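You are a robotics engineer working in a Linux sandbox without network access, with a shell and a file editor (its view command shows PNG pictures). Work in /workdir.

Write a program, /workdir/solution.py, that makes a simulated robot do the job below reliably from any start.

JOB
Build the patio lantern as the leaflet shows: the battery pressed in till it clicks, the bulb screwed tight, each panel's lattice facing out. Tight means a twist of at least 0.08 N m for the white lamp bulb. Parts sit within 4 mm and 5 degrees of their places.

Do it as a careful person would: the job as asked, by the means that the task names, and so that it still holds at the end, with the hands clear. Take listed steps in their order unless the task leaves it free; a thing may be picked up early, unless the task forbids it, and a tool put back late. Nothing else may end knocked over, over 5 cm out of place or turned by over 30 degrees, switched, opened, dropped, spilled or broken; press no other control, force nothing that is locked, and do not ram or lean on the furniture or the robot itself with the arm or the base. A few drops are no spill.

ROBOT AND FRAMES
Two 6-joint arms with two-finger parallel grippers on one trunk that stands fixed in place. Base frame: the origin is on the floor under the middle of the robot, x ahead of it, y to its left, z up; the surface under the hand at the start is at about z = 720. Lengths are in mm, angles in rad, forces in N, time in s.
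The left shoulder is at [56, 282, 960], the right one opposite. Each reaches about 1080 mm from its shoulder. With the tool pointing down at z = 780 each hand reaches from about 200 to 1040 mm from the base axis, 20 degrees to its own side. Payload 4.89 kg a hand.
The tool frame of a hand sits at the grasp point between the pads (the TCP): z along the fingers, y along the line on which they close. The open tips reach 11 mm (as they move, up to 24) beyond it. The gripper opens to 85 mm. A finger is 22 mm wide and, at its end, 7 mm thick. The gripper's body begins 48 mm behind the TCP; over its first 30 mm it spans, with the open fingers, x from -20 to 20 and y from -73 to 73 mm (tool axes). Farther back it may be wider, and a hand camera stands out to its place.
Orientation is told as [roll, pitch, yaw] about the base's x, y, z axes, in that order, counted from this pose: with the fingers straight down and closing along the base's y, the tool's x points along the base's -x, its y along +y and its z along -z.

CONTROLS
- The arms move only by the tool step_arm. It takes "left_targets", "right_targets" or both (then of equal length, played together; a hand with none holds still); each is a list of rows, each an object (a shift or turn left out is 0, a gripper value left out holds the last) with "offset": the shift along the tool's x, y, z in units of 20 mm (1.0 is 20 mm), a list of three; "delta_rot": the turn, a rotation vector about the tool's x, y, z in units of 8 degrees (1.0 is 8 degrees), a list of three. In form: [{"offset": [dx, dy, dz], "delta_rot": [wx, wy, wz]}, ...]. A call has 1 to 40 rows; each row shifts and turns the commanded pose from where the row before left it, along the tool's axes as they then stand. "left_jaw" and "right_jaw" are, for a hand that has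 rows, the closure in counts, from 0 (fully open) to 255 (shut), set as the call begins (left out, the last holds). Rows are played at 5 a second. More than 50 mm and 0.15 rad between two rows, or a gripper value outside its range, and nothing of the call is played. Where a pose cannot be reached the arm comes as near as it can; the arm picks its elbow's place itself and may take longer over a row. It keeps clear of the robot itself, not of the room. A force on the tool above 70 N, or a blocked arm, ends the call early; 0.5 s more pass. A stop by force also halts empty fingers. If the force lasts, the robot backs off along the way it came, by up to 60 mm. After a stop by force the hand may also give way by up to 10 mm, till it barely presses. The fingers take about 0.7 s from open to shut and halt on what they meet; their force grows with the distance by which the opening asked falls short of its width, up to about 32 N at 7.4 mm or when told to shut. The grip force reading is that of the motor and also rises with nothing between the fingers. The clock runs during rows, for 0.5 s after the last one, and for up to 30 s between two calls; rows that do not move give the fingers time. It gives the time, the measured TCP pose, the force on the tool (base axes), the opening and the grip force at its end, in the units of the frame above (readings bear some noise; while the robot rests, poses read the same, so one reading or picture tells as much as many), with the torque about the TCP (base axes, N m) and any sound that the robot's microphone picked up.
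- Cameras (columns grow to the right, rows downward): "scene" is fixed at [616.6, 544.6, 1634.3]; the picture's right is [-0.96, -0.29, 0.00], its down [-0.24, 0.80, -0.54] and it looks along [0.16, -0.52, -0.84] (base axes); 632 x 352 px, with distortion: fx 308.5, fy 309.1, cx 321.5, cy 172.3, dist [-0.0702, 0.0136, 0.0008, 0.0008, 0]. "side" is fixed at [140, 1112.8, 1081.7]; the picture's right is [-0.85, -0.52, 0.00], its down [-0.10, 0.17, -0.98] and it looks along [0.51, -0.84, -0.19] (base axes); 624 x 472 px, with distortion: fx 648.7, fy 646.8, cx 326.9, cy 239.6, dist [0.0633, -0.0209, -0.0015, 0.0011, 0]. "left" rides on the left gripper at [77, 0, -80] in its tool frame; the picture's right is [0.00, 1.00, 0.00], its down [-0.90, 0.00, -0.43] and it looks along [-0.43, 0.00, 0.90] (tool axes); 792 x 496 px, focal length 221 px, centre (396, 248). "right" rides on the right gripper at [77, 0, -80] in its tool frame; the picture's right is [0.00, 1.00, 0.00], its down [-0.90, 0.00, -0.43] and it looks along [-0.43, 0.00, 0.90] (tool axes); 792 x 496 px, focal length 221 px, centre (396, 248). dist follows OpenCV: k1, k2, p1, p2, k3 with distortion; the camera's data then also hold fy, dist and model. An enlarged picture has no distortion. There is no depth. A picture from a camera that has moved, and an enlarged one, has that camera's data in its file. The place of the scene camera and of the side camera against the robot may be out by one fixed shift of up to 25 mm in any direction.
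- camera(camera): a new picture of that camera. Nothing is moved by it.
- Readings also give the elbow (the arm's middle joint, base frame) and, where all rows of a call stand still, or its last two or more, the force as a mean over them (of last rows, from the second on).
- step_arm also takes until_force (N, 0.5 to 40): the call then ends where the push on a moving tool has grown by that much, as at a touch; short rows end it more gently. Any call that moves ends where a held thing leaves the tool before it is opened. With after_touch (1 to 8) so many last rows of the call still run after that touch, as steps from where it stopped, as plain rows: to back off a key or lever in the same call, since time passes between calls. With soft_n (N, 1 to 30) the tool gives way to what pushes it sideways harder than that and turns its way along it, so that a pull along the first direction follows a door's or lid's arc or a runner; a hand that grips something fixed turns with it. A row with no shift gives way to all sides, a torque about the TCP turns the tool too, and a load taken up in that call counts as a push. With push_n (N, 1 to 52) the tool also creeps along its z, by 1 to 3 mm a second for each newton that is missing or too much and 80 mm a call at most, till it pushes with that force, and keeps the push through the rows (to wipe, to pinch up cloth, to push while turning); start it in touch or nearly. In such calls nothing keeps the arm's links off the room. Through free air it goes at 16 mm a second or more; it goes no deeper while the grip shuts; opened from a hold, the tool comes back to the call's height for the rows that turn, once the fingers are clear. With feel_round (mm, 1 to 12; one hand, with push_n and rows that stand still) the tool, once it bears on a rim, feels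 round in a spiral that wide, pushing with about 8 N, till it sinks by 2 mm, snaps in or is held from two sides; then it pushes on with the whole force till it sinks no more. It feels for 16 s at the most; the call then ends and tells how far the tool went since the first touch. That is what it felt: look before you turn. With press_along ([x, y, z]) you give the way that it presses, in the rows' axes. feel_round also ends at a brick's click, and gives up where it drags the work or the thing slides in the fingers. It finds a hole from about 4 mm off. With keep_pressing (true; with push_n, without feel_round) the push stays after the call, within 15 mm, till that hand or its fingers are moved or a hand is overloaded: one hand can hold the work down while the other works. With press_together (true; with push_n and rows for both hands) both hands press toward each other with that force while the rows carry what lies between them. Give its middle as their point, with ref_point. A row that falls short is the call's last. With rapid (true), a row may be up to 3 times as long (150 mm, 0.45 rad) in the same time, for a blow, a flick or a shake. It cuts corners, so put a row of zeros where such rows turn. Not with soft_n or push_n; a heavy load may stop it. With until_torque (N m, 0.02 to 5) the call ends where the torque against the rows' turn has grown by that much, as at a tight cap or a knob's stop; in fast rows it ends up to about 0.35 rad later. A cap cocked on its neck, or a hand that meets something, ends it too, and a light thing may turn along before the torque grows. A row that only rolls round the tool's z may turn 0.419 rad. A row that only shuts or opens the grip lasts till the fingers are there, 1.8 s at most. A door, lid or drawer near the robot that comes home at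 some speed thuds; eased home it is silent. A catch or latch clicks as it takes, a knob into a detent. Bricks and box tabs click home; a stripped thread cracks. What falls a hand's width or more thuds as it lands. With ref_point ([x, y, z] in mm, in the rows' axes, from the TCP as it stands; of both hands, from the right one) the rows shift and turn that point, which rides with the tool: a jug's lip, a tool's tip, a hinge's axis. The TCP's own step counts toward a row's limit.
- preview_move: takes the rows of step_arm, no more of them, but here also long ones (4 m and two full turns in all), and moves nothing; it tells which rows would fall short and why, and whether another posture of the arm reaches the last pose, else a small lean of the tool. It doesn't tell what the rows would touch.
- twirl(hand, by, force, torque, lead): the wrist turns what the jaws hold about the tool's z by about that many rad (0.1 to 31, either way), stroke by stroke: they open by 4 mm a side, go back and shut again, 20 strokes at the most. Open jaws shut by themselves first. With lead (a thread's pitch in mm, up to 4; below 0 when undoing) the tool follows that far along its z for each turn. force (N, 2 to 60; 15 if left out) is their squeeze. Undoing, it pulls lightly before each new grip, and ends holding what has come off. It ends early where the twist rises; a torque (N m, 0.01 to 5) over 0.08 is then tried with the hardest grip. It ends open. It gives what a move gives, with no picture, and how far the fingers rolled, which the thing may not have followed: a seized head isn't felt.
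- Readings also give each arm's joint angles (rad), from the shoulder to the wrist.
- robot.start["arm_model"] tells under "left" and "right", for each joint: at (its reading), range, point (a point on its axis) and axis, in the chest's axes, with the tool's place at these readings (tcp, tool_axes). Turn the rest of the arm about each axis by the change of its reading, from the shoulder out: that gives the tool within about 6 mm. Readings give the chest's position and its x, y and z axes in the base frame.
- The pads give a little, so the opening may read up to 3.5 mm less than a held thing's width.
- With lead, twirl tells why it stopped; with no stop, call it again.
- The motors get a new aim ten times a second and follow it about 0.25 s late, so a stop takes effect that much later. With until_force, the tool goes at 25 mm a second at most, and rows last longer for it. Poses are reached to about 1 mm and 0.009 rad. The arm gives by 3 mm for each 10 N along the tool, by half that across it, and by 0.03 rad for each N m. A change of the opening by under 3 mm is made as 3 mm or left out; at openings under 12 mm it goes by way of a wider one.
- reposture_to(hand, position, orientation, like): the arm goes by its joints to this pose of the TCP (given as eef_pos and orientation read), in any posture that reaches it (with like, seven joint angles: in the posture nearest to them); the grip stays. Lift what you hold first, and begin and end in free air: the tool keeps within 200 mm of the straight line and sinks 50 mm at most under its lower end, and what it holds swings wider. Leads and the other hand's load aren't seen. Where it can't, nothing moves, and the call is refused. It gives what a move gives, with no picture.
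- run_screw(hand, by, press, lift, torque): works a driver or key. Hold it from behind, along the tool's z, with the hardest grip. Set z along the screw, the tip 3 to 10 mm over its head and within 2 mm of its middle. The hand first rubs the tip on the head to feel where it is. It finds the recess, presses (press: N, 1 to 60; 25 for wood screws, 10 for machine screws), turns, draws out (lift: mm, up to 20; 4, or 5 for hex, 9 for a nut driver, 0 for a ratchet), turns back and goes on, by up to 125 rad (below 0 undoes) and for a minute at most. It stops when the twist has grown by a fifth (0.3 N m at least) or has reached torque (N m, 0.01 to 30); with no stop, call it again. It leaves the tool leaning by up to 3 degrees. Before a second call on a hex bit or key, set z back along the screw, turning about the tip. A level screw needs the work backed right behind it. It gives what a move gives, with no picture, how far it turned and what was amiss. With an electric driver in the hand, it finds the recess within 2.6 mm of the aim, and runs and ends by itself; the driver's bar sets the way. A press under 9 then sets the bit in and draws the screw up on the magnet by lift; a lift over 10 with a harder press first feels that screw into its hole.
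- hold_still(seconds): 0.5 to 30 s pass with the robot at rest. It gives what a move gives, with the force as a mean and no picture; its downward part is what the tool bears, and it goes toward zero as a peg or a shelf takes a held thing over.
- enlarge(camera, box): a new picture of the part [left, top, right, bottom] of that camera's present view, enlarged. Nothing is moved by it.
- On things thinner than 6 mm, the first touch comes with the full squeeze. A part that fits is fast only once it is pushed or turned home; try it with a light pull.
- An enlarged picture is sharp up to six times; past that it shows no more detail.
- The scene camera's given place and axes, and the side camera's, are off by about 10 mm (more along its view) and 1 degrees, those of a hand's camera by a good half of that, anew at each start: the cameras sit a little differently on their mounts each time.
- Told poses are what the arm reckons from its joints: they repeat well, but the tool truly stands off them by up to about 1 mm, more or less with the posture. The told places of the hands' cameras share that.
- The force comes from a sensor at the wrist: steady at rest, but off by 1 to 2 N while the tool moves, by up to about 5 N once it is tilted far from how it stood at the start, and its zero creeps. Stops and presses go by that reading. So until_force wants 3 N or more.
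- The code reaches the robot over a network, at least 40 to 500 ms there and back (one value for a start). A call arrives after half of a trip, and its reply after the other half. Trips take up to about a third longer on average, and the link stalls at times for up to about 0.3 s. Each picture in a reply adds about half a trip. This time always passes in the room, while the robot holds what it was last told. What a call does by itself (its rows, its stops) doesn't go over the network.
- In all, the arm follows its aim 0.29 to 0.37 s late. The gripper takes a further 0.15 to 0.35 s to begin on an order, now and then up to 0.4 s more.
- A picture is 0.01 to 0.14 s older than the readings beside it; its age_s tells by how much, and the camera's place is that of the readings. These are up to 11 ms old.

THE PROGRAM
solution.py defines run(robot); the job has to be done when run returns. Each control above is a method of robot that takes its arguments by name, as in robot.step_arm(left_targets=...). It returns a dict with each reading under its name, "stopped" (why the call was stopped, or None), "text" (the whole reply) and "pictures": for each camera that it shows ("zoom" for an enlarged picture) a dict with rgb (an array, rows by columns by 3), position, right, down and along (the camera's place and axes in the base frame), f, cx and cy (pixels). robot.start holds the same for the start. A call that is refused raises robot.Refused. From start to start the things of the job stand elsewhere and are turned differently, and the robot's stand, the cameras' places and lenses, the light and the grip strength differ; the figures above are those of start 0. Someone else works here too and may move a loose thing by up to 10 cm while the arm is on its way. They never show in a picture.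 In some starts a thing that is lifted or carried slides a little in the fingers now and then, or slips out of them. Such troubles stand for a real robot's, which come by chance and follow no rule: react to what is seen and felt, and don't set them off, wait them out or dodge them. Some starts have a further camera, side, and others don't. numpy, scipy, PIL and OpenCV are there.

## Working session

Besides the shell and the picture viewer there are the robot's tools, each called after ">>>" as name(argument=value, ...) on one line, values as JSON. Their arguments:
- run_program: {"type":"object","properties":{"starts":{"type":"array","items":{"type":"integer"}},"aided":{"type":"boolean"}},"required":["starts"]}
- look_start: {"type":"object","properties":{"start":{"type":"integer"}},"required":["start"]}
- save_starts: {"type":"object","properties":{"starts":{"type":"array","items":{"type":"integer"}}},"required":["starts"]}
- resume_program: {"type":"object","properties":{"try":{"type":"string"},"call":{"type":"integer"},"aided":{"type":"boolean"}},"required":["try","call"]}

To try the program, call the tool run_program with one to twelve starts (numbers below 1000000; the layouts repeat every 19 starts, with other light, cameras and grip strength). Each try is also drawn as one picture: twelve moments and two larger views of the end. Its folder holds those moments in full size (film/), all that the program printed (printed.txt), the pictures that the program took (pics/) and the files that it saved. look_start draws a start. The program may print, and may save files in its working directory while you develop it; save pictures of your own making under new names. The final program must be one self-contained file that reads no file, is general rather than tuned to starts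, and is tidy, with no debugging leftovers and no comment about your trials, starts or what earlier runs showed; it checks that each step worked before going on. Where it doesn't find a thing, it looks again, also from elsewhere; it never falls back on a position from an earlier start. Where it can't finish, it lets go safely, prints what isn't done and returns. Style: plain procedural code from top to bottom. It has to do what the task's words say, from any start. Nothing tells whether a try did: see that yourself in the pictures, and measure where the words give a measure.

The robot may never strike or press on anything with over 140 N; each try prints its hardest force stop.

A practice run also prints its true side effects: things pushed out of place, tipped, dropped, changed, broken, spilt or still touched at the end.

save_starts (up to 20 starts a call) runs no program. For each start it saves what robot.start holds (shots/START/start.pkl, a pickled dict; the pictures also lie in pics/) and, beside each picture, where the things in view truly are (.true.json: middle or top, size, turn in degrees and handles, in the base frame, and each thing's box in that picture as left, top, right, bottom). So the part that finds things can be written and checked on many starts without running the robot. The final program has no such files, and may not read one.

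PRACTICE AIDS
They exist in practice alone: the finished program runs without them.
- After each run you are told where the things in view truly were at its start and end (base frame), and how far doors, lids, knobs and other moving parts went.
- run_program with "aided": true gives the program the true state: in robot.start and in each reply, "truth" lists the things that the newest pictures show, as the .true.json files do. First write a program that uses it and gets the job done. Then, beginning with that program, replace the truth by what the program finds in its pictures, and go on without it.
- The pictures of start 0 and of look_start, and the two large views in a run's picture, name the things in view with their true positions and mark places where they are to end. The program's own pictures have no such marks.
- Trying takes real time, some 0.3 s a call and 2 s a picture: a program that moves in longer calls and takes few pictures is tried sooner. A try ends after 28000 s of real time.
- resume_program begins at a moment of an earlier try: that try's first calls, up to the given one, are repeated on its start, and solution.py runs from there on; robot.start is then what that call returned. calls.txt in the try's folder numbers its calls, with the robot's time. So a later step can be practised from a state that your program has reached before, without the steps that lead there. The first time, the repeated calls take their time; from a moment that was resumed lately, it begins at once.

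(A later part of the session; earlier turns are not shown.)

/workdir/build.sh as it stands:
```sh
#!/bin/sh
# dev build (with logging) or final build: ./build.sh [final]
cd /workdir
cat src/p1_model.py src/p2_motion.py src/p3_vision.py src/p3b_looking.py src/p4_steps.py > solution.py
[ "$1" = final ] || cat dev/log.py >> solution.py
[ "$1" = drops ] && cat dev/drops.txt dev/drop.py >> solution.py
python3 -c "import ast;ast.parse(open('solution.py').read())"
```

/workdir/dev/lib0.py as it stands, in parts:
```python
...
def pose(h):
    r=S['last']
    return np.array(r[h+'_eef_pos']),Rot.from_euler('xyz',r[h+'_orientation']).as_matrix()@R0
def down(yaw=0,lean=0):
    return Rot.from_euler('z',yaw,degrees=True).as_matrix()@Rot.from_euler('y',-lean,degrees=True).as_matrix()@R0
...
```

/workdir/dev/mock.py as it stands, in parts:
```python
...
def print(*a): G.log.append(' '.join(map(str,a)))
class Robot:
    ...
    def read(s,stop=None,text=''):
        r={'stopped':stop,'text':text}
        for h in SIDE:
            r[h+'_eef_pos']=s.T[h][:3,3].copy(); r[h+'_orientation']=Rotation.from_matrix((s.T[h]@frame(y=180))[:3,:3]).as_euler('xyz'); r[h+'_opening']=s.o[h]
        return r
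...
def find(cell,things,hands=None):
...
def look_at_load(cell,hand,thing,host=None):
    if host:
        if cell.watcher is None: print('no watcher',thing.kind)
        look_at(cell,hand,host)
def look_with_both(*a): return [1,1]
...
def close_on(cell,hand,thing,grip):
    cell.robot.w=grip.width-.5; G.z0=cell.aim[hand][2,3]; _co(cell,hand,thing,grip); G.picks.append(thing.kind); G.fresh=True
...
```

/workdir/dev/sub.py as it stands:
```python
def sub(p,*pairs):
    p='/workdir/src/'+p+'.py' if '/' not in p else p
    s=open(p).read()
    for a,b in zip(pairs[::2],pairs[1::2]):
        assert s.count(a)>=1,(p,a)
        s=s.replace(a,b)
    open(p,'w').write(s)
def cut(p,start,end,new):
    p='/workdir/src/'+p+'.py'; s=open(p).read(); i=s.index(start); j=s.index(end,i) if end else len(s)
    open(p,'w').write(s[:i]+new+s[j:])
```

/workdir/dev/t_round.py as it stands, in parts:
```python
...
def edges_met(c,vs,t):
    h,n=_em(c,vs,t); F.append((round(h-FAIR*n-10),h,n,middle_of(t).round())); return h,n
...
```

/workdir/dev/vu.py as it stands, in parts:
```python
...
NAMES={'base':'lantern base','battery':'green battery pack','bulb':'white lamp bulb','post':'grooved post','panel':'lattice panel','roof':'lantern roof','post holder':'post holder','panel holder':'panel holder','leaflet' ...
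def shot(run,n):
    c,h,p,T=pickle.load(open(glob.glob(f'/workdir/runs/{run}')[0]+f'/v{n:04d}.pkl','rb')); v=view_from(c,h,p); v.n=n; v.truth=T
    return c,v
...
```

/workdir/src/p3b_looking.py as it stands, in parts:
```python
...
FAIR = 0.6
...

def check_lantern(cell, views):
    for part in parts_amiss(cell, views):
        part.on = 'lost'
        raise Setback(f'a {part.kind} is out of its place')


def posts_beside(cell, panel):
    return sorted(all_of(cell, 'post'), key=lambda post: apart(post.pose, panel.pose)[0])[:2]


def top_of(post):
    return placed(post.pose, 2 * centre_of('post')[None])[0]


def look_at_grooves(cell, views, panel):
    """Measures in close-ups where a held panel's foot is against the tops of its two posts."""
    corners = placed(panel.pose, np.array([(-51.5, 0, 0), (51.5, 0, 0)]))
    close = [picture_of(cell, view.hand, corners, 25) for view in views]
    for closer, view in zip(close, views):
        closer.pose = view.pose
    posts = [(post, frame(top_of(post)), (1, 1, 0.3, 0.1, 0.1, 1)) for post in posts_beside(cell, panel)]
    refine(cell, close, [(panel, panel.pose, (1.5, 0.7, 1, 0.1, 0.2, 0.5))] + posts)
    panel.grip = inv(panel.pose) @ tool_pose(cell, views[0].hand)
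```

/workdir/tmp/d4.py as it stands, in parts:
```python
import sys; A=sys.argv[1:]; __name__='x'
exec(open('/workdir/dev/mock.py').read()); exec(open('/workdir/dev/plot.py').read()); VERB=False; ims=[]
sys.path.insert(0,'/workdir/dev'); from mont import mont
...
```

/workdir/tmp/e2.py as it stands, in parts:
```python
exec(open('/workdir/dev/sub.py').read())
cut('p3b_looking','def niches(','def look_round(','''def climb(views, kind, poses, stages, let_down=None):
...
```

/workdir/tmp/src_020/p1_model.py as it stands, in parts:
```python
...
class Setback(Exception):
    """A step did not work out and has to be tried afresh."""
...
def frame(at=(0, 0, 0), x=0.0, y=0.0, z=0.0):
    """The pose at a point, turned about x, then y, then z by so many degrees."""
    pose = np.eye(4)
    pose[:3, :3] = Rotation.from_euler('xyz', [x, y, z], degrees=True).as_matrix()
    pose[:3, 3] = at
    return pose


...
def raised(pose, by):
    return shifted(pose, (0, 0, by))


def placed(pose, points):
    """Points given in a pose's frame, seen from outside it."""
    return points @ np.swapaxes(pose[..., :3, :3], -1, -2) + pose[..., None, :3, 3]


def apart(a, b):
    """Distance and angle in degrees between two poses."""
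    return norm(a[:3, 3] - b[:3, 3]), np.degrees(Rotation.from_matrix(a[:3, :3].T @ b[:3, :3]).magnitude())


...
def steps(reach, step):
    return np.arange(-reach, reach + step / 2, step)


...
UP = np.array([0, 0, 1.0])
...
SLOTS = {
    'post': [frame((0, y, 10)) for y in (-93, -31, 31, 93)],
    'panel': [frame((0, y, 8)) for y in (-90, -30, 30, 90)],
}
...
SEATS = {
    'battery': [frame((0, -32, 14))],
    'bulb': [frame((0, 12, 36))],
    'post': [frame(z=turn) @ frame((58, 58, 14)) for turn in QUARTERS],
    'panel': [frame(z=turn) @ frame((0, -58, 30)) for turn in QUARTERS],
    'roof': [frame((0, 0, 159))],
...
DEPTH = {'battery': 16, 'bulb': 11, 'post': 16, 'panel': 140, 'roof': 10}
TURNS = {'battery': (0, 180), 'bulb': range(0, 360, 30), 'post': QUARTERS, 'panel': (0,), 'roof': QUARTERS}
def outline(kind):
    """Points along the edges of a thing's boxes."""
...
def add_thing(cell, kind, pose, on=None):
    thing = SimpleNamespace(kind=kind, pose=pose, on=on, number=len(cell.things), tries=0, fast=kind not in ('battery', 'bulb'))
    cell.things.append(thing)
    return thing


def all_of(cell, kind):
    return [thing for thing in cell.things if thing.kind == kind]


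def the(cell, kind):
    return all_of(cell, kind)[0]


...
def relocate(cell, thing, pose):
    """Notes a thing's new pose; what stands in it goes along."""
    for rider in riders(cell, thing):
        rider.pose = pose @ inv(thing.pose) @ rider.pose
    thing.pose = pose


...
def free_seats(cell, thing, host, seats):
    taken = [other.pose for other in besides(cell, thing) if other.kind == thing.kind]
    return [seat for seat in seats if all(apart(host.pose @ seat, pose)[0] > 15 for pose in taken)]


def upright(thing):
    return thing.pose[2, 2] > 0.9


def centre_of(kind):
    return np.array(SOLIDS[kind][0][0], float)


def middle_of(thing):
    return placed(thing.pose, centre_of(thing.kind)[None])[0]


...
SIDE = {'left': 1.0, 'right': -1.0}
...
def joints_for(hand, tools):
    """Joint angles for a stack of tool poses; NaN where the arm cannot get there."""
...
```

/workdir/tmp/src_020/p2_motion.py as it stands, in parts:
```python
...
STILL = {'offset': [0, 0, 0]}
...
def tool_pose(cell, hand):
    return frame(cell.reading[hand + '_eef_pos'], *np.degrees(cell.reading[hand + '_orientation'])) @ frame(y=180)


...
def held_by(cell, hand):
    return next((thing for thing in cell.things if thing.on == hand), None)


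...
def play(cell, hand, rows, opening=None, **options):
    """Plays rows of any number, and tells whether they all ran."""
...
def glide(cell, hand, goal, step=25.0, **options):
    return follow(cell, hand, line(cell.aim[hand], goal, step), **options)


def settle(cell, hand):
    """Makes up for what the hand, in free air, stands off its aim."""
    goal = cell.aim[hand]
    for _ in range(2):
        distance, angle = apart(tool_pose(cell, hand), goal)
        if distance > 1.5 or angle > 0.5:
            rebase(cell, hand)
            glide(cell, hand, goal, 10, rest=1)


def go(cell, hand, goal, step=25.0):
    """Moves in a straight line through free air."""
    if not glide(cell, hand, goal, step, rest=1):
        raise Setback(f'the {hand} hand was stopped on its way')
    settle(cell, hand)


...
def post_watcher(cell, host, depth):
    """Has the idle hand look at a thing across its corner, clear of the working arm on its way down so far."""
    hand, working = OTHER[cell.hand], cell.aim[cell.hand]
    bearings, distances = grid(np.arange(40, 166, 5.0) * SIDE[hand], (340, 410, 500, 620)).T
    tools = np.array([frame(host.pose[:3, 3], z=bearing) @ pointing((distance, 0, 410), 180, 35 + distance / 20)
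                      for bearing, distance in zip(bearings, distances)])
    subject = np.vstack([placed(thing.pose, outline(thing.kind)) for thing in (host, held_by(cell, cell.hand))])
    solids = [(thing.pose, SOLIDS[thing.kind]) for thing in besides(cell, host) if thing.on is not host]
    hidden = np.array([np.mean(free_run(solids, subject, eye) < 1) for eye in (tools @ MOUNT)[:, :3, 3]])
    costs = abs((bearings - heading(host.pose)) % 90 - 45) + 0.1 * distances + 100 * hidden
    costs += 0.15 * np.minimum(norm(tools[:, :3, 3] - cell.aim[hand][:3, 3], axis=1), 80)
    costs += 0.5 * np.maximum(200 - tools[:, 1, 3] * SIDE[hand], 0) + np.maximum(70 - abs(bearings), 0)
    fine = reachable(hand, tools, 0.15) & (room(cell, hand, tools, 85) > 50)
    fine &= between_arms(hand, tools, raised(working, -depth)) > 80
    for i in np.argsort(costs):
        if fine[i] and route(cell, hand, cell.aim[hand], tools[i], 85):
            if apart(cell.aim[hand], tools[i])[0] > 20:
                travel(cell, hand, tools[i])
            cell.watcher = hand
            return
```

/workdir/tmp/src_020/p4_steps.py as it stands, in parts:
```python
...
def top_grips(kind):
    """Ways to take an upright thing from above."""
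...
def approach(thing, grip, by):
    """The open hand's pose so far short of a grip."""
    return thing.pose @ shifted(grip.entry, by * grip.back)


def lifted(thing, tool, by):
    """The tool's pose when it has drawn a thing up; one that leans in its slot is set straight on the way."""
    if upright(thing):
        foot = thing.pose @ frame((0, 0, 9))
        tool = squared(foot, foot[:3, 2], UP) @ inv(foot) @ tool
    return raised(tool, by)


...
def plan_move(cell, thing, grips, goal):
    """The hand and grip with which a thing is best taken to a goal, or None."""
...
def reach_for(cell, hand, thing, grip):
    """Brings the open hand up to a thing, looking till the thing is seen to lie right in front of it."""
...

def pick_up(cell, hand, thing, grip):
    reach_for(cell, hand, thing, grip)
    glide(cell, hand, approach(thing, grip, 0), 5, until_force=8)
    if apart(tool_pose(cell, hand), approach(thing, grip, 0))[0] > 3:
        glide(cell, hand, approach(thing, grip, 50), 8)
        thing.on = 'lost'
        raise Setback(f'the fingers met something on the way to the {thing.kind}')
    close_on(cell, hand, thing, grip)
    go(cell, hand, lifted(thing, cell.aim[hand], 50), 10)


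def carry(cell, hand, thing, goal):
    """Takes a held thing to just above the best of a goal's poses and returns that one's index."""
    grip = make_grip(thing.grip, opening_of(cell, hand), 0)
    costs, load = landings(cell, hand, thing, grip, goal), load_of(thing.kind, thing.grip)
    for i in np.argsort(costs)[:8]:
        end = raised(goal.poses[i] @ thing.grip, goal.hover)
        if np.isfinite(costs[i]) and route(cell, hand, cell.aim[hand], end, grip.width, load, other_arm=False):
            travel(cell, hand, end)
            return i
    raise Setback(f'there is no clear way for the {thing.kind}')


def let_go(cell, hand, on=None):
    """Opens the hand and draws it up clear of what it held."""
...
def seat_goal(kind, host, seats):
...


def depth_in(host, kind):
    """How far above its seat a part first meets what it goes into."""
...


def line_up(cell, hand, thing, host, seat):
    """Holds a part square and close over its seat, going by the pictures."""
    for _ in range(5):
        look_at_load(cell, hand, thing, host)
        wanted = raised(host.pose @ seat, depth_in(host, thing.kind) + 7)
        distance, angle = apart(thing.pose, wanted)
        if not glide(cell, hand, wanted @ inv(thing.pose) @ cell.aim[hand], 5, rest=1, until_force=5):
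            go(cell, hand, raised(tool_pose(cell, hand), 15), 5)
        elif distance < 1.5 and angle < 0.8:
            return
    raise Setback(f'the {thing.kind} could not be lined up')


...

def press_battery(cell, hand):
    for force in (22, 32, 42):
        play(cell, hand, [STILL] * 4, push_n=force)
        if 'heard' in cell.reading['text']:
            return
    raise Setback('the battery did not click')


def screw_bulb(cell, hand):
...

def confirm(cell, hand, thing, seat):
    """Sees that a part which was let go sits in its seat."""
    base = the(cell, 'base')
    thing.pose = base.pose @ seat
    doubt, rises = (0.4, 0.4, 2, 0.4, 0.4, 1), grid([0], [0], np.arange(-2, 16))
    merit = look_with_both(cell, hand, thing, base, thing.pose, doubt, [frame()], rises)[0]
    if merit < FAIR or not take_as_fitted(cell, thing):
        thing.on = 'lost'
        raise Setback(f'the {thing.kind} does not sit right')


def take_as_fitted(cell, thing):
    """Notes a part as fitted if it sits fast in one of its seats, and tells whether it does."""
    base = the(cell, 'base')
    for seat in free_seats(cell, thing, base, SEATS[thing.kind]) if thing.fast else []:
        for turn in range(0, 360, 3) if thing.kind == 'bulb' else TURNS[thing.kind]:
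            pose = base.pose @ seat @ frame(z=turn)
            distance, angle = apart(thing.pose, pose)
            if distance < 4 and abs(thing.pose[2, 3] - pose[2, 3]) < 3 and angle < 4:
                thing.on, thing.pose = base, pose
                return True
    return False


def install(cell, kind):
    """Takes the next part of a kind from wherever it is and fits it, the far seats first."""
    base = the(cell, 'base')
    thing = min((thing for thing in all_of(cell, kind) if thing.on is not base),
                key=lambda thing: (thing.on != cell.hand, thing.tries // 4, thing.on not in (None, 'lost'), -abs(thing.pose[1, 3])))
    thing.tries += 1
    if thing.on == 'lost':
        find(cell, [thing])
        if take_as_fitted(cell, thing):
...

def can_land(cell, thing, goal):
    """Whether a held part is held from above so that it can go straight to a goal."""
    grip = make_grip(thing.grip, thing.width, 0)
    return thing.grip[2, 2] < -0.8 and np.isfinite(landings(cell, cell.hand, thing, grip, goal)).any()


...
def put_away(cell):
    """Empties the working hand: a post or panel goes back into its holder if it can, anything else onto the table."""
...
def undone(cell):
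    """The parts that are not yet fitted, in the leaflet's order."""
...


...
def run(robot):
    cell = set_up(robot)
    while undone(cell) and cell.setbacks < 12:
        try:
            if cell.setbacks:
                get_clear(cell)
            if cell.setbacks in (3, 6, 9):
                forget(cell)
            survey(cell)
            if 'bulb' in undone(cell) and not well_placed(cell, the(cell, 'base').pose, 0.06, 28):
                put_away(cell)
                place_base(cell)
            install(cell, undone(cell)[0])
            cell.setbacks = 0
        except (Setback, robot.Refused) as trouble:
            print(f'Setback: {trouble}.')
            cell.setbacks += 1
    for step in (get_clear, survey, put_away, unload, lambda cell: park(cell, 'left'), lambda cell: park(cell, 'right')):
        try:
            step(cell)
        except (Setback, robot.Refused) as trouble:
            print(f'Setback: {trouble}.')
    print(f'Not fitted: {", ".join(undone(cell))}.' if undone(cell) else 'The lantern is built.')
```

```bash
cd /workdir && cat dev/log.py dev/mock.py dev/sub.py dev/vu.py
```

```text
# ======== dev: logging wrapper
import pickle, traceback
np.set_printoptions(precision=1,suppress=True,linewidth=170)
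NAMES={'base':'lantern base','battery':'green battery pack','bulb':'white lamp bulb','post':'grooved post','panel':'lattice panel','roof':'lantern roof','post holder':'post holder','panel holder':'panel holder','leaflet':'leaflet'}
HALF={'base':23.5,'battery':18,'bulb':37,'post':78,'panel':69.5,'roof':28,'post holder':17,'panel holder':14}
_LOG=[]; _TXT=open('trace.txt','w'); _CELL=[None]
def _say(*a): print(*a,file=_TXT,flush=True)
class _Spy:
    def __init__(s,r): s.r=r; s.start=r.start; s.Refused=r.Refused; s.n=0
    def __getattr__(s,name):
        f=getattr(s.r,name)
        def g(**kw):
            r=f(**kw); s.n+=1; _keep(r)
            import inspect
            st='/'.join([x.function for x in inspect.stack(0)[1:12][::-1] if x.function not in('play','g','<lambda>','run','<module>','_run','_run_module_as_main','_run_code','install_next','follow')][-3:])
            ex=[l for l in r['text'].split('\n') if l and not l.startswith(('left_','right_','chest','time_s','left joints','right joints','truth'))]
            if 'time_s' in r and name not in('camera','enlarge'):
                h=kw.get('hand') or ('left' if 'left_targets' in kw else 'right')
                opts={k:v for k,v in kw.items() if 'targets' not in k}
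                e=''
                c=_CELL[0]
                if c and r.get('truth'):
                    th=held_by(c,h)
                    if th:
                        T=frame(r[h+'_eef_pos'],*np.degrees(r[h+'_orientation']))@frame(y=180); P=T@inv(th.grip); m=(P@[0,0,HALF[th.kind],1])[:3]
                        tt=sorted([t for t in r['truth'] if t['name']==NAMES[th.kind]],key=lambda t:norm(t['centre']-m))
                        if tt: e=f"HELD {th.kind} d={T[:3,:3].T@(tt[0]['centre']-m)} tilt={tt[0]['tilt']}/{np.degrees(np.arccos(min(P[2,2],1))):.0f}"
                _say(s.n,f"t={r['time_s']:.0f}",h[0],st,len(kw.get(h+'_targets',[])),opts or '',np.array(r[h+'_eef_pos']),'F',np.array(r[h+'_force']),'o',r[h+'_opening'],e,ex or '')
            else: _say(s.n,st,name,kw)
            return r
        return g
_run=run; _take=take_reading
def take_reading(cell,reply):
    _CELL[0]=cell; return _take(cell,reply)
_route=route; _NR=[0]
def _state(cell):
    import copy
    return copy.deepcopy(SimpleNamespace(**{k:({a:b for a,b in v.items() if a not in('pictures','arm_model','text')} if k=='reading' else v) for k,v in vars(cell).items() if k!='robot'}))
def route(cell,*a,**k):
    r=_route(cell,*a,**k)
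    if r is None and _NR[0]<6 and len(a)<=5 and not k:
        _NR[0]+=1; pickle.dump((_state(cell),a),open(f'route{_NR[0]}.pkl','wb'))
    return r
_print=print
def print(*a,**k):
    if not str(a[0]).startswith('Setback'): _print(*a,**k)
    if 'file' not in k: _print('>>>',*a,file=_TXT,flush=True)
def run(robot):
    try: _run(_Spy(robot))
    except Exception as e: _say(traceback.format_exc()); _print('CRASH',repr(e)[:100],traceback.extract_tb(e.__traceback__)[-1].name)
    finally:
        if _LOG: pickle.dump(_LOG,open('log.pkl','wb'))

# perception logging: every picture with the state before it
_TRUTH={}; _SHOTS=[]
def _keep(r):
    for t in r.get('truth',[]):
        _TRUTH.setdefault(t['name'],[]); L=_TRUTH[t['name']]
        if t['name'] in ('grooved post','lattice panel'): L[:]=[x for x in L if norm(np.subtract(x['centre'],t['centre']))>12][-8:]+[t]
        else: L[:]=[t]
def _err(thing):
    L=_TRUTH.get(NAMES[thing.kind])
    if not L: return 'no truth'
    m=(thing.pose@[0,0,HALF.get(thing.kind,0),1])[:3]
    t=min(L,key=lambda t:norm(t['centre']-m)); c=np.array(t['centre'],float)
    if thing.kind=='leaflet': m=m+96*thing.pose[:3,0]*[1,1,0]/norm(thing.pose[:2,0])+[0,0,133]
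    if t['tilt']>60: e=(np.degrees(np.arctan2(thing.pose[1,2],thing.pose[0,2]))-t['yaw']-(-90 if thing.kind=='battery' else 90)+180)%360-180
    else:
        per={'base':360,'panel':360,'bulb':1e-9,'battery':180}.get(thing.kind,90); e=(heading(thing.pose)-t['yaw']+per/2)%per-per/2
    return f"d={m-c} yaw={e:.1f} tilt={np.degrees(np.arccos(min(thing.pose[2,2],1))):.1f}/{t['tilt']}"
def report(cell):
    for h in SIDE: _say(h,'mount',cell.mount_error[h][:3,3],np.round(np.degrees(Rotation.from_matrix(cell.mount_error[h][:3,:3]).as_rotvec()),2).tolist())
    for t in cell.things:
        if t.on is None or t.on=='lost': _say(' ',t.kind,t.on or _err(t))
        else: _say(' ',t.kind,_err(t))
if 'view_from' in globals():
    _view_from=view_from
    def view_from(cell,hand,picture):
        v=_view_from(cell,hand,picture); v.n=cell.robot.n
        pickle.dump((_state(cell),hand,picture,dict(_TRUTH)),open(f'v{v.n:04d}.pkl','wb'))
        return v
    _refine=refine
    def refine(cell,views,movers):
        r=_refine(cell,views,movers)
        import inspect
        if not {'search','look_round'}&{x.function for x in inspect.stack(0)[1:8]}:
            for m,a in zip(movers,r): _say('      fit',[v.n for v in views],m[0].kind,f'{a:.2f}',_err(m[0]))
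        return r
    _rwr=right_way_round
    def right_way_round(cell,view,thing):
        a=_rwr(cell,view,thing); _say('      cand',view.n,thing.kind,f'{a:.2f}',_err(thing)); return a
    _survey=survey
    def survey(cell):
        lost=any(t.on=='lost' for t in cell.things); _survey(cell)
        if lost: report(cell)
    _lv=lattice_vote
    def lattice_vote(cell,view,panel):
        r=_lv(cell,view,panel); _say('      vote',view.n,panel.number,r); return r
    _sm=solve_mount
    def solve_mount(*a):
        r=_sm(*a); _say('      mount',r[0][:3,3],np.round(np.degrees(Rotation.from_matrix(r[0][:3,:3]).as_rotvec()),2).tolist(),f'worst {r[2]:.2f}'); return r

    _mt=map_table
    def map_table(cell):
        _mt(cell); E=cell.table; E=E[np.argsort(np.arctan2(E[:,1],E[:,0]))]
        _say('      table',np.array([np.linalg.solve(np.array([a[:2],b[:2]]),-np.array([a[2],b[2]])) for a,b in zip(E,np.roll(E,1,0))]).round().tolist())
    _lr=look_round
    def look_round(cell,thing):
        import time; t=time.process_time(); _lr(cell,thing); _say('      look_round',thing.kind,thing.on,thing.pose[:3,3],thing.pose[:3,2]*10,_err(thing),f'cpu {time.process_time()-t:.0f}')
# kinematic mock: belief = truth; checks planning and code paths.  usage: mock.py scenario seeds
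import sys,pickle,time,traceback,inspect
exec(compile(''.join(open(f'/workdir/src/{f}.py').read() for f in ('p1_model','p2_motion','p3_vision','p3b_looking','p4_steps')),'/workdir/tmp/mock_src.py','exec'))
open('/workdir/tmp/mock_src.py','w').write(''.join(open(f'/workdir/src/{f}.py').read() for f in ('p1_model','p2_motion','p3_vision','p3b_looking','p4_steps')))
np.set_printoptions(precision=0,suppress=True,linewidth=170)
LAY=pickle.load(open('/workdir/dev/layouts.pkl','rb')); G=SimpleNamespace(); _pr=print
def print(*a): G.log.append(' '.join(map(str,a)))
class Robot:
    class Refused(Exception): pass
    def __init__(s):
        s.T={'left':pointing((650,268,1033)),'right':pointing((681,-283,1020))}; s.o={'left':85.,'right':85.}; s.t=0; s.w=0; s.start=s.read()
    def read(s,stop=None,text=''):
        r={'stopped':stop,'text':text}
        for h in SIDE:
            r[h+'_eef_pos']=s.T[h][:3,3].copy(); r[h+'_orientation']=Rotation.from_matrix((s.T[h]@frame(y=180))[:3,:3]).as_euler('xyz'); r[h+'_opening']=s.o[h]
        return r
    def step_arm(s,**k):
        h='left' if 'left_targets' in k else 'right'; c=G.cell; th=held_by(c,h); s.t+=1+.2*len(k[h+'_targets'])
        assert 1<=len(k[h+'_targets'])<=40
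        if h+'_jaw' in k: s.o[h]=max(85*(1-k[h+'_jaw']/255),s.w if k[h+'_jaw']==255 else 0)
        for r in k[h+'_targets']:
            d=np.r_[np.array(r.get('offset',[0,0,0]))*20,np.radians(8)*np.array(r.get('delta_rot',[0,0,0]))]
            if norm(d[:3])>50 or norm(d[3:])>(.419 if not d[:5].any() else .15): raise s.Refused('row too long')
            T=s.T[h]@screw(d)
            if not reachable(h,T[None],-.035)[0]: return s.read(None,'out of reach')
            s.T[h]=T
            if th and G.drop and G.drop(c,h,th,T): s.o[h]=0; return s.read()
            if k.get('until_force',99)<6 and 'line_up' not in [f.function for f in inspect.stack(0)[:6]]:
                if th: p=placed(T@inv(th.grip),outline(th.kind)); o=[x for x in besides(c,th)]
                else: p=placed(T,np.array([(x,y*(s.o[h]/2+3),tip_reach(s.o[h])) for y in(1,-1) for x in (11,-11)]))+(0,0,1.5); o=c.things
                if (p[:,2]-heights(c,p,o)).min()<0: return s.read('force')
        return s.read(None,'heard' if 'push_n' in k else '')
    def twirl(s,**k): return s.read(None,'rose to the torque')
def true_pose(t):
    if t.number in G.true: relocate(G.cell,t,G.true.pop(t.number))
def find(cell,things,hands=None):
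    for t in things:
        if t.on=='lost':
            if t.kind in SEATS and not held_by(cell,cell.hand):
                park(cell,OTHER[cell.hand]); spot=middle_of(t)*(1,1,0)+(TABLE+50)*UP; n=0
                for yaw,lean,height in ((-70,25,1020),(0,28,1020),(70,25,1020),(0,-5,1060)):
                    tool=vantage(cell,cell.hand,spot,yaw*SIDE[cell.hand],lean,height)
                    if tool is not None: travel(cell,cell.hand,tool); n+=1
                if n<3: print('views',n)
            else: man_lookout(cell,LOOKOUTS[0])
            true_pose(t); t.on=None
def survey(cell): find(cell,[t for t in cell.things if t.on=='lost' and not t.tries])
def look_at(cell,hand,thing,*a):
    m=thing.on or thing
    if G.mover: G.mover(cell,m)
    if m.number in G.true: m.on='lost'; raise Setback(f'the {m.kind} is not where it was')
def look_at_load(cell,hand,thing,host=None):
    if host:
        if cell.watcher is None: print('no watcher',thing.kind)
        look_at(cell,hand,host)
def look_with_both(*a): return [1,1]
def lower_in(cell,hand,thing,host,seat): return glide(cell,hand,host.pose@seat@thing.grip,5)
_co=close_on
def close_on(cell,hand,thing,grip):
    cell.robot.w=grip.width-.5; G.z0=cell.aim[hand][2,3]; _co(cell,hand,thing,grip); G.picks.append(thing.kind); G.fresh=True
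_su=set_up
def set_up(robot):
    c=G.cell=_su(robot); c.table,th=LAY[G.layout]; c.calibrated=set(SIDE)
    for t,(k,P) in zip(c.things,th):
        t.pose=P.copy()
        if t.on=='lost': t.on=None
    return c
_sl=slide
def slide(*a): print('slide'); _sl(*a)
def rest(c,t,P):
    p=placed(P,outline(t.kind)); return raised(P,-(p[:,2]-heights(c,p,besides(c,t))).min())
def fallen(c,t,P,rng):
    """a flat pose near where it fell, not straddling anything"""
    for _ in range(300):
        A=RESTING[t.kind][0][0] if t.kind!='roof' else frame()
        if t.kind=='panel' and rng.random()<.5: A=frame(y=180)@A
        at=P[:3,3]*(1,1,0)+np.r_[rng.normal(0,{'roof':8,'battery':20,'bulb':50}.get(t.kind,70),2),0]
        if t.kind=='panel':
            at=P[:3,3]*(1,1,0)+P[:3,1]*rng.choice([-1,1])*rng.uniform(70,95)+np.r_[rng.normal(0,12,2),0]; yaw=heading(P)+rng.normal(0,10)+180*rng.integers(2)
        else: yaw=rng.uniform(0,360)
        Q=rest(c,t,frame(at,z=yaw)@A); o=SimpleNamespace(kind=t.kind,pose=Q); m=middle_of(o); low=placed(Q,outline(t.kind))[:,2].min()
        if low>TABLE+40 or inside_table(c,m)<10: continue
        if abs(heights(c,m[None],besides(c,t))[0]-low)<1: return Q
        if t.kind in SLOTS:   # ramp
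            p=placed(Q,outline(t.kind)); on=p[abs(heights(c,p,besides(c,t))-p[:,2])<1]; d=(on.mean(0)-m)*(1,1,0); d/=norm(d)+1e-9
            if t.kind=='post': d=Q[:3,2]*np.sign(Q[:3,2]@d)
            piv=on[np.argmin(on@d)]; L=((piv-p)@d).max()
            if L>60:
                ax=np.cross(d,UP); Q=frame(piv)@screw(np.r_[0,0,0,ax*np.arcsin((low-TABLE)/L)])@frame(-piv)@Q
                if gaps(placed(Q,outline(t.kind))+3*UP,besides(c,t)).min()>0: return Q
    return None
def one(scen,seed):
    rng=np.random.default_rng(seed); G.layout=sorted(LAY)[seed%len(LAY)]; G.log=[]; G.true={}; G.picks=[]; G.drop=G.mover=None; R=Robot()
    if scen.startswith('drop'):
        kinds=scen.split(':')[1].split(','); kind=kinds[rng.integers(len(kinds))]; nth=rng.integers(1,{'post':5,'panel':5,'roof':2}.get(kind,3))
        def drop(c,h,t,T):
            if t.kind==kind and G.picks.count(kind)==nth and T[2,3]>G.z0+35:
                G.drop=None; Q=fallen(c,t,T@inv(t.grip),rng)
                if Q is None: print('no fall'); return False
                G.true[t.number]=Q; print(f'DROP {kind}#{nth} at {middle_of(SimpleNamespace(kind=kind,pose=Q))}'); return True
        G.drop=drop
    if scen.startswith('move'):
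        kind=scen.split(':')[1]; skip=[int(scen.split(':')[2]) if scen.count(':')>1 else 0]
        def mover(c,t):
            if t.kind==kind:
                skip[0]-=1
                if skip[0]>=0: return
                for _ in range(200):
                    a=rng.uniform(0,360); Q=shifted(turned_round(t,rng.uniform(-20,20)),frame(z=a)[:3,0]*rng.uniform(60,100))
                    p=placed(Q,outline(t.kind))
                    if gaps(placed(line(t.pose,Q,20)[1:],outline(t.kind)),[o for o in besides(c,t) if o.on is not t]).min()>5 and inside_table(c,p).min()>10: break
                else: print('no move'); Q=t.pose
                G.mover=None; G.true[t.number]=Q; print(f'MOVE {kind} {t.pose[:2,3]}->{Q[:2,3]}')
        G.mover=mover
    t0=time.process_time()
    try: run(R)
    except Exception: G.log.append('CRASH '+traceback.format_exc()[-700:])
    out=[]; 
    for l in G.log:
        l=l.replace('Setback: ','')
        if out and out[-1][0]==l: out[-1][1]+=1
        else: out.append([l,1])
    ok='built' in G.log[-1]
    if not ok or VERB: _pr(scen,seed,'L',G.layout,f'{R.t:.0f}s cpu {time.process_time()-t0:.0f} picks {len(G.picks)}',' '.join(l+(f' x{n}' if n>1 else '') for l,n in out)[:900],flush=True)
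    return ok
if __name__=='__main__':
    VERB='-v' in sys.argv; r=[one(sys.argv[1],s) for s in eval(sys.argv[2])]; _pr(sys.argv[1],sum(r),'of',len(r))
def sub(p,*pairs):
    p='/workdir/src/'+p+'.py' if '/' not in p else p
    s=open(p).read()
    for a,b in zip(pairs[::2],pairs[1::2]):
        assert s.count(a)>=1,(p,a)
        s=s.replace(a,b)
    open(p,'w').write(s)
def cut(p,start,end,new):
    p='/workdir/src/'+p+'.py'; s=open(p).read(); i=s.index(start); j=s.index(end,i) if end else len(s)
    open(p,'w').write(s[:i]+new+s[j:])
# offline vision helpers
import sys,pickle,glob,time,json,copy
from PIL import Image
exec(''.join(open(f'/workdir/src/{f}.py').read() for f in ('p1_model','p2_motion','p3_vision','p3b_looking')))
np.set_printoptions(precision=2,suppress=True,linewidth=170)
def overlay(cell,view,things,reach=.8):
    im=np.clip(view.rgb,0,255).astype(np.uint8).copy()
    for t in things:
        e=edges_seen(cell,view,t)
        if not len(e): continue
        _,m,sc=match_edges(view,e,reach)
        for q,mm,s in zip(pixels(view,e[:,:3]),m,sc): cv2.circle(im,(int((q[0]-.5)*8),int((q[1]-.5)*8)),9,(0,255,0) if abs(mm)<.4+.8*s else (255,0,0),-1,cv2.LINE_AA,3)
    return im
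def show(ims,cols=2,scale=1.):
    sys.path.insert(0,'/workdir/dev'); from mont import mont; mont(ims,'/workdir/tmp/m.png',cols,scale)
NAMES={'base':'lantern base','battery':'green battery pack','bulb':'white lamp bulb','post':'grooved post','panel':'lattice panel','roof':'lantern roof','post holder':'post holder','panel holder':'panel holder','leaflet':'leaflet'}
def shot(run,n):
    c,h,p,T=pickle.load(open(glob.glob(f'/workdir/runs/{run}')[0]+f'/v{n:04d}.pkl','rb')); v=view_from(c,h,p); v.n=n; v.truth=T
    return c,v
def soft(c,views,t):
    tot=n=0
    for v in views:
        e=edges_seen(c,v,t)
        if len(e):
            _,m,s=match_edges(v,e,1.2); tot+=np.nansum(np.exp(-.5*(m/(.15+.4*s))**2)); n+=len(e)
    return tot/max(n,1)
def tune(data,setm,p,step,fit,rounds=3):
    def f(p):
        setm(p); r=[]
        for c,vs,t in data:
            keep=[x.pose for x in c.things]; fit(c,vs,t); r.append(soft(c,vs,t))
            for x,P in zip(c.things,keep): x.pose=P
        return np.mean(r)
    best=f(p); print('start',best)
    for r in range(rounds):
        for k in step:
            for d in (1,-1):
                while True:
                    q=dict(p); q[k]+=d*step[k]/2**r; v=f(q)
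                    if v>best+1e-4: best,p=v,q
                    else: break
        print(round(best,3),p)
    setm(p); return p
```

```bash
cd /workdir && cat > tmp/e1.py <<'EOF'
exec(open('/workdir/dev/sub.py').read())
sub('p2_motion','''def settle(cell, hand):''','''def steer(cell, hand, thing, pose, step, **options):
    """Moves a held thing in a straight line to a pose, and tells whether nothing stopped it."""
    return glide(cell, hand, pose @ inv(thing.pose) @ cell.aim[hand], step, **options)


def settle(cell, hand):''')
sub('p1_model','''    thing = SimpleNamespace(kind=kind, pose=pose, on=on, number=len(cell.things), tries=0, fast=kind not in ('battery', 'bulb'))
''','''    thing = SimpleNamespace(kind=kind, pose=pose, on=on, number=len(cell.things), tries=0, alarms=0,
                            fast=kind not in ('battery', 'bulb'))
''')
cut('p3b_looking','def check_lantern','def look_at_grooves','''def check_lantern(cell, views):
    """Has a post or panel that seems out of its place looked into, unless that was done twice already."""
    for part in parts_amiss(cell, views):
        if part.alarms < 2:
            part.on, part.alarms = 'lost', part.alarms + 1
            raise Setback(f'a {part.kind} is out of its place')


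def posts_beside(cell, pose):
    """The two posts nearest to a panel's pose, in the order of its x axis."""
    nearest = sorted(all_of(cell, 'post'), key=lambda post: apart(post.pose, pose)[0])[:2]
    return sorted(nearest, key=lambda post: post.pose[:3, 3] @ pose[:3, 0])


def top_of(post):
    return placed(post.pose, 2 * centre_of('post')[None])[0]


''')
sub('p3b_looking','posts_beside(cell, panel)]','posts_beside(cell, panel.pose)]')
cut('p4_steps','def pick_up','def carry','''def take_hold(cell, hand, thing, grip):
    reach_for(cell, hand, thing, grip)
    glide(cell, hand, approach(thing, grip, 0), 5, until_force=8)
    if apart(tool_pose(cell, hand), approach(thing, grip, 0))[0] > 3:
        glide(cell, hand, approach(thing, grip, 50), 8)
        thing.on = 'lost'
        raise Setback(f'the fingers met something on the way to the {thing.kind}')
    close_on(cell, hand, thing, grip)


def pick_up(cell, hand, thing, grip):
    take_hold(cell, hand, thing, grip)
    go(cell, hand, lifted(thing, cell.aim[hand], 50), 10)


''')
cut('p4_steps','def line_up','def press_battery','''def between_posts(cell, pose):
    """A panel's pose brought into line with the tops of its two posts."""
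    first, second = [top_of(post) for post in posts_beside(cell, pose)]
    (x, y, _), (dx, dy, _) = (first + second) / 2, second - first
    return frame((x, y, pose[2, 3]), z=np.degrees(np.arctan2(dy, dx)))


def line_up(cell, hand, thing, host, seat):
    """Holds a part square and close over its seat, going by the pictures."""
    for attempt in range(6):
        views = look_at_load(cell, hand, thing, host)
        wanted, leeway = raised(host.pose @ seat, depth_in(host, thing.kind) + 7), 1.5
        if host.kind == 'base' and thing.kind in ('panel', 'roof'):
            check_lantern(cell, views)
        if host.kind == 'base' and thing.kind == 'panel':
            look_at_grooves(cell, views, thing)
            wanted, leeway = between_posts(cell, wanted), 0.8 + 0.15 * attempt
        distance, angle = apart(thing.pose, wanted)
        if not steer(cell, hand, thing, wanted, 5, rest=1, until_force=5):
            go(cell, hand, raised(tool_pose(cell, hand), 15), 5)
        elif distance < leeway and angle < 0.8:
            return
    raise Setback(f'the {thing.kind} could not be lined up')


def standing_proud(thing, host, seat):
    """How far a part still has to go down."""
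    return thing.pose[2, 3] - (host.pose @ seat)[2, 3]


def lower_in(cell, hand, thing, host, seat):
    """Lowers a part into its seat, feeling round if it lands on the rim, and tells whether it went in."""
    entry, short = depth_in(host, thing.kind), {'battery': 8, 'bulb': 7.5}.get(thing.kind, 1.5)
    glide(cell, hand, raised(cell.aim[hand], -min(18, entry + 7)), 2, until_force=4)
    if standing_proud(thing, host, seat) > entry - 3 and thing.kind != 'panel':
        play(cell, hand, [STILL] * 2, push_n=8, feel_round=4)
    if short < standing_proud(thing, host, seat) < entry - 3:
        glide(cell, hand, raised(cell.aim[hand], -3 - standing_proud(thing, host, seat)), 5, until_force=8)
    if standing_proud(thing, host, seat) > short:
        look_at_load(cell, hand, thing, host)
    return standing_proud(thing, host, seat) < (entry / 2 if thing.kind == 'panel' else short + 1)


def run_down_grooves(cell, hand, panel, base, seat):
    """Lowers a panel between its posts, seeing on the way that it does not force them apart; tells whether it went in."""
    glide(cell, hand, raised(cell.aim[hand], -18), 2, until_force=4)
    if standing_proud(panel, base, seat) > DEPTH['panel'] - 3:
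        return False
    for proud in (70, -3):
        steer(cell, hand, panel, raised(base.pose @ seat, proud), 5, until_force=8)
        if standing_proud(panel, base, seat) > 1.5:
            parts_amiss(cell, look_at_load(cell, hand, panel, base))
            first, second = [top_of(post) for post in posts_beside(cell, panel.pose)]
            if norm(second - first) > 119.5 or standing_proud(panel, base, seat) > proud + 20:
                return False
    return True


def insert(cell, hand, thing, goal):
    """Takes a held part to the best of a goal's seats and lowers it in; returns that seat."""
    host = goal.on
    if thing.kind == 'bulb':
        goal.costs = 30 * abs(joints_for(hand, goal.poses @ thing.grip)[:, 5] - 1.2 * SIDE[hand])
    seat = inv(host.pose) @ goal.poses[carry(cell, hand, thing, goal)]
    post_watcher(cell, host, goal.hover)
    lower = run_down_grooves if (thing.kind, host.kind) == ('panel', 'base') else lower_in
    for _ in range(3):
        line_up(cell, hand, thing, host, seat)
        if lower(cell, hand, thing, host, seat):
            return seat
        go(cell, hand, raised(tool_pose(cell, hand), depth_in(host, thing.kind) + 10 - standing_proud(thing, host, seat)), 3)
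    raise Setback(f'the {thing.kind} does not go in')


''')
cut('p4_steps','def confirm','def take_as_fitted','''def confirm(cell, hand, thing, seat):
    """Sees that a part which was let go sits in its seat, and that it has upset no other."""
    base, fits = the(cell, 'base'), []
    thing.pose = base.pose @ seat
    views = look_with_both(cell, hand, [thing, base])
    for rises in (steps(1, 1), np.arange(4, 16)):
        thing.pose = base.pose @ seat
        shifts = np.outer(rises, UP)
        merit = fit_with_host(cell, views, thing, base, thing.pose, (0.8, 0.8, 2, 0.4, 0.4, 1), [frame()], shifts)[0]
        fits.append((merit, thing.pose, base.pose))
    merit, thing.pose, base_pose = max(fits, key=lambda fit: fit[0])
    relocate(cell, base, base_pose)
    if merit < FAIR or not take_as_fitted(cell, thing):
        thing.on = 'lost'
        raise Setback(f'the {thing.kind} does not sit right')
    if thing.kind != 'roof':
        check_lantern(cell, views)


''')
cut('p4_steps','def install','def can_land','''def seat_under(cell, thing):
    """The free seat, turned as the part is, at which a post or panel stands with its foot; or None."""
    base = the(cell, 'base')
    seats = [seat @ frame(z=turn) for seat in free_seats(cell, thing, base, SEATS[thing.kind]) for turn in TURNS[thing.kind]]
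    near = [seat for seat in seats if thing.kind in SLOTS and apart(base.pose @ seat, thing.pose)[0] < 14]
    return min(near, key=lambda seat: apart(base.pose @ seat, thing.pose)[1], default=None)


def straighten(cell, post, seat):
    """Sets a post straight in its socket and pushes it home, without drawing it off the panels beside it."""
    base = the(cell, 'base')
    goal = SimpleNamespace(poses=np.array([base.pose @ seat]), costs=np.zeros(1), hover=50, on=base)
    plan = plan_move(cell, post, top_grips('post'), goal)
    if not plan:
        raise Setback('no hand can get at the post')
    take_hold(cell, plan[0], post, plan[1])
    for proud in (standing_proud(post, base, seat) + 1, -3):
        steer(cell, plan[0], post, raised(base.pose @ seat, proud), 2, until_force=10)
    let_go(cell, plan[0])
    post_watcher(cell, base, 0)
    confirm(cell, plan[0], post, seat)


def install(cell, kind):
    """Takes the next part of a kind from wherever it is and fits it, the far seats first."""
    base = the(cell, 'base')
    thing = min((thing for thing in all_of(cell, kind) if thing.on is not base), key=lambda thing: (
        thing.on != cell.hand, seat_under(cell, thing) is None, thing.tries // 4, thing.on not in (None, 'lost'),
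        -abs(thing.pose[1, 3])))
    thing.tries += 1
    if thing.on == 'lost':
        put_away(cell)
        find(cell, [thing])
        if take_as_fitted(cell, thing):
            return
    if kind == 'post' and thing.on is None and seat_under(cell, thing) is not None and undone(cell).count('panel') < 4:
        straighten(cell, thing, seat_under(cell, thing))
        return
    seats = [max(free_seats(cell, thing, base, SEATS[kind]), key=lambda seat: (base.pose @ seat)[0, 3])]
    if thing.on != cell.hand or not can_land(cell, thing, seat_goal(kind, base, seats)):
        put_away(cell)
        plan = upright(thing) and plan_move(cell, thing, top_grips(kind), seat_goal(kind, base, seats))
        if not plan and kind != 'roof':
            (recover_panel if kind == 'panel' else stand_up)(cell, thing)
            plan = plan_move(cell, thing, top_grips(kind), seat_goal(kind, base, seats))
        if not plan:
            raise Setback(f'no hand can take the {kind} to its seat')
        pick_up(cell, plan[0], thing, plan[1])
    hand = cell.hand
    seat = insert(cell, hand, thing, seat_goal(kind, base, seats))
    if kind == 'battery':
        press_battery(cell, hand)
    elif kind == 'bulb':
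        screw_bulb(cell, hand)
    thing.fast = True
    let_go(cell, hand)
    confirm(cell, hand, thing, seat)


''')
sub('p2_motion','''    subject = np.vstack([placed(thing.pose, outline(thing.kind)) for thing in (host, held_by(cell, cell.hand))])''',
'''    subject = np.vstack([placed(thing.pose, outline(thing.kind)) for thing in (host, held_by(cell, cell.hand) or host)])''')
sub('p4_steps','''    while undone(cell) and cell.setbacks < 12:
        try:''','''    for _ in range(70):
        if not undone(cell) or cell.setbacks == 12:
            break
        try:''')
sub('/workdir/dev/mock.py','''def look_with_both(*a): return [1,1]
''','''def look_with_both(*a): return [1,1]
def fit_with_host(*a): return [1,1]
def parts_amiss(*a): return []
def look_at_grooves(*a): pass
''')
EOF
python3 tmp/e1.py && ./build.sh && OMP_NUM_THREADS=1 timeout 500 python3 dev/mock.py none 'range(19)'; cat dev/t_confirm.py dev/t_riders.py
```

```text
none 0 L 0 818s cpu 4 picks 10 the panel does not go in. x12 Not fitted: panel, panel, panel, panel, roof.
none 1 L 1 800s cpu 3 picks 9 the panel does not go in. x12 Not fitted: panel, panel, panel, panel, roof.
none 2 L 2 823s cpu 4 picks 11 the panel does not go in. x12 Not fitted: panel, panel, panel, panel, roof.
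none 3 L 3 796s cpu 4 picks 10 the panel does not go in. x12 Not fitted: panel, panel, panel, panel, roof.
none 4 L 4 851s cpu 4 picks 10 the panel does not go in. x12 Not fitted: panel, panel, panel, panel, roof.
none 5 L 5 831s cpu 4 picks 10 the panel does not go in. x12 Not fitted: panel, panel, panel, panel, roof.
none 6 L 6 768s cpu 3 picks 9 the panel does not go in. x12 Not fitted: panel, panel, panel, panel, roof.
none 7 L 7 799s cpu 4 picks 10 the panel does not go in. x12 Not fitted: panel, panel, panel, panel, roof.
none 8 L 8 800s cpu 4 picks 10 the panel does not go in. x12 Not fitted: panel, panel, panel, panel, roof.
none 9 L 9 947s cpu 6 picks 12 the panel does not go in. x12 Not fitted: panel, panel, panel, panel, roof.
none 10 L 10 918s cpu 5 picks 12 the panel does not go in. x12 Not fitted: panel, panel, panel, panel, roof.
none 11 L 11 780s cpu 4 picks 10 the panel does not go in. x12 Not fitted: panel, panel, panel, panel, roof.
none 12 L 12 771s cpu 3 picks 9 the panel does not go in. x12 Not fitted: panel, panel, panel, panel, roof.
none 13 L 13 839s cpu 5 picks 11 the panel does not go in. x12 Not fitted: panel, panel, panel, panel, roof.
none 14 L 14 842s cpu 5 picks 11 the panel does not go in. x12 Not fitted: panel, panel, panel, panel, roof.
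none 15 L 15 838s cpu 4 picks 10 the panel does not go in. x12 Not fitted: panel, panel, panel, panel, roof.
none 16 L 16 850s cpu 5 picks 11 the panel does not go in. x12 Not fitted: panel, panel, panel, panel, roof.
none 17 L 17 797s cpu 4 picks 10 the panel does not go in. x12 Not fitted: panel, panel, panel, panel, roof.
none 18 L 18 803s cpu 3 picks 9 the panel does not go in. x12 Not fitted: panel, panel, panel, panel, roof.
none 0 of 19
# agreement of the seated pose against the best of a search, in all confirm looks
exec(open('/workdir/dev/vu.py').read())
import re
out=[]
for f in sorted(glob.glob('/workdir/runs/020_start*/trace.txt')+glob.glob('/workdir/runs/017_start*/trace.txt')):
    run=f.split('/')[3]; L=open(f).read().split('\n')
    for i,l in enumerate(L):
        m=re.match(r'\s+fit \[(\d+), (\d+)\] (\w+) ',l)
        if m and 'base' in L[i+1] and 'let_go' in ' '.join(L[i-4:i]):
            res=[]
            for rises in (np.arange(-1,2),np.arange(4,16)):
                c,v=shot(run,int(m[1])); _,w=shot(run,int(m[2])); base=the(c,'base')
                t=min([x for x in c.things if x.kind==m[3] and x.on is None],key=lambda x:apart(x.pose,base.pose)[0])
                q=[v,w]; close_up=lambda *a:q.pop(0); z=t.pose[2,3]
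                a=look_with_both(c,v.hand,t,base,t.pose,(0.4,0.4,2,0.4,0.4,1),[frame()],grid([0],[0],rises))[0]
                res+=[round(float(a),2),round(float(t.pose[2,3]-z),1)]
            tt=min(w.truth[NAMES[t.kind]][::-1],key=lambda x:norm(x['centre'][:2]-t.pose[:2,3])+.05*abs(x['centre'][2]-800))
            out.append((run,int(m[1]),m[3],*res,tt['centre'][2]))
for kind in SEATS:
    R=[o for o in out if o[2]==kind]; a=np.array([o[3] for o in R]); b=np.array([o[5] for o in R])
    print(kind,len(R),np.percentile(a,[0,5,25,50]),np.percentile(b,[50,75,95,100]))
    for j in np.argsort(a-b)[:6]: print('  ',R[j])
# per-rider agreement in the two-hand looks, with the truth of each rider, and of phantoms in the free seats
exec(open('/workdir/dev/vu.py').read())
import re
out=[]
for f in sorted(glob.glob('/workdir/runs/020_start*/trace.txt')+glob.glob('/workdir/runs/017_start*/trace.txt')):
    run=f.split('/')[3]; L=open(f).read().split('\n'); seen=0
    for i,l in enumerate(L):
        m=re.match(r'\s+fit \[(\d+), (\d+)\] (panel|roof|post) ',l)
        if not(m and 'base' in L[i+1]): continue
        conf='let_go' in ' '.join(L[i-4:i]); first='travel' in L[i-3]
        if not(conf or first) or (m[3]=='post' and not conf): continue
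        c,v=shot(run,int(m[1])); _,w=shot(run,int(m[2])); base=the(c,'base'); t=held_by(c,v.hand)
        q=[v,w]; close_up=lambda *a:q.pop(0)
        try:
            if conf:
                t=min([x for x in c.things if x.kind==m[3] and x.on is None],key=lambda x:apart(x.pose,base.pose)[0])
                look_with_both(c,v.hand,t,base,t.pose,(0.4,0.4,2,0.4,0.4,1),[frame()],grid([0],[0],[0]))
            else: look_at_load(c,v.hand,t,base)
        except Setback: continue
        for r in riders(c,base):
            if r.kind in SLOTS:
                T=w.truth[NAMES[r.kind]]; mid=middle_of(r)
                tt=[x for x in T if norm(x['centre']-mid)<25]
                ok=bool(tt) and norm(tt[-1]['centre']-mid)<3
                out.append((run,int(m[1]),t.kind,conf,r.kind,'ok' if ok else 'bad',*map(int,edges_met(c,[v,w],r))))
        for kind in SLOTS:
            ph=add_thing(c,kind,frame(),None)
            for s in free_seats(c,ph,base,SEATS[kind]):
                ph.pose=base.pose@s
                if kind=='post' or t.kind=='panel': out.append((run,int(m[1]),t.kind,conf,kind,'phantom',*map(int,edges_met(c,[v,w],ph))))
            c.things.pop()
pickle.dump(out,open('/workdir/tmp/riders.pkl','wb'))
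```

```bash
cd /workdir && python3 - <<'EOF'
exec(open('/workdir/dev/sub.py').read())
sub('/workdir/dev/mock.py','_co=close_on','run_down_grooves=lower_in\n_co=close_on')
sub('/workdir/dev/vu.py',"'p3b_looking')","'p3b_looking','p4_steps')")
EOF
cat > dev/t_confirm.py <<'EOF'
# replay of confirm on saved pairs
exec(open('/workdir/dev/vu.py').read())
import re
out=[]; n=0
for f in sorted(glob.glob('/workdir/runs/020_start*/trace.txt')+glob.glob('/workdir/runs/017_start*/trace.txt')):
    run=f.split('/')[3]; L=open(f).read().split('\n')
    for i,l in enumerate(L):
        m=re.match(r'\s+fit \[(\d+), (\d+)\] (\w+) ',l)
        if m and 'base' in L[i+1] and 'let_go' in ' '.join(L[i-4:i]):
            c,v=shot(run,int(m[1])); _,w=shot(run,int(m[2])); base=the(c,'base')
            for x in c.things: x.alarms=0
            t=min([x for x in c.things if x.kind==m[3] and x.on is None],key=lambda x:apart(x.pose,base.pose)[0])
            q=[v,w]; close_up=lambda *a:q.pop(0); z=t.pose[2,3]; n+=1
            try: confirm(c,v.hand,t,inv(base.pose)@t.pose)
            except Setback as e:
                for b in c.things:
                    if b.on=='lost' and (b is t or b.alarms):
                        tt=min(w.truth[NAMES[b.kind]][::-1],key=lambda x:norm(x['centre'][:2]-b.pose[:2,3])+.05*abs(x['centre'][2]-800))
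                        b.on=None
                        print(run,m[1],m[3],e,'| est',middle_of(b),f'{np.degrees(np.arccos(min(1,b.pose[2,2]))):.1f}','true',tt['centre'],tt['tilt'],edges_met(c,[v,w],b),flush=True)
print(n)
EOF
(OMP_NUM_THREADS=1 timeout 560 python3 dev/mock.py none 'range(19)' &  OMP_NUM_THREADS=1 timeout 560 python3 dev/t_confirm.py; wait)
```

```text
none 19 of 19
020_start16 462 panel the panel does not sit right | est [ 718.49 -104.48  825.15] 0.0 true [719.0, -104.0, 826.0] 179 (np.int64(77), 82)
020_start16 520 panel the panel does not sit right | est [ 718.68 -104.48  824.78] 0.0 true [719.0, -104.0, 826.0] 179 (np.int64(73), 81)
020_start23 457 panel the panel does not sit right | est [756.01   7.96 824.55] 0.1 true [757.0, 6.0, 825.0] 0 (np.int64(73), 81)
020_start23 523 panel the panel does not sit right | est [755.83   7.61 825.09] 0.2 true [756.0, 8.0, 825.0] 1 (np.int64(77), 81)
020_start23 687 panel a post is out of its place | est [709.78  53.05 811.38] 5.9 true [711.0, 52.0, 813.0] 6 (np.int64(90), 130)
020_start23 715 panel the panel does not sit right | est [749.9  -74.02 818.31] 0.1 true [748.0, -76.0, 821.0] 5 (np.int64(31), 56)
020_start23 751 panel a post is out of its place | est [785.27 -39.56 811.58] 6.6 true [801.0, -56.0, 819.0] 16 (np.int64(45), 91)
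020_start23 920 panel a post is out of its place | est [790.49 -43.69 812.45] 6.9 true [801.0, -56.0, 819.0] 16 (np.int64(63), 113)
020_start7 482 panel a post is out of its place | est [816.2  101.63 811.78] 2.6 true [813.0, 105.0, 812.0] 0 (np.int64(22), 43)
232
```

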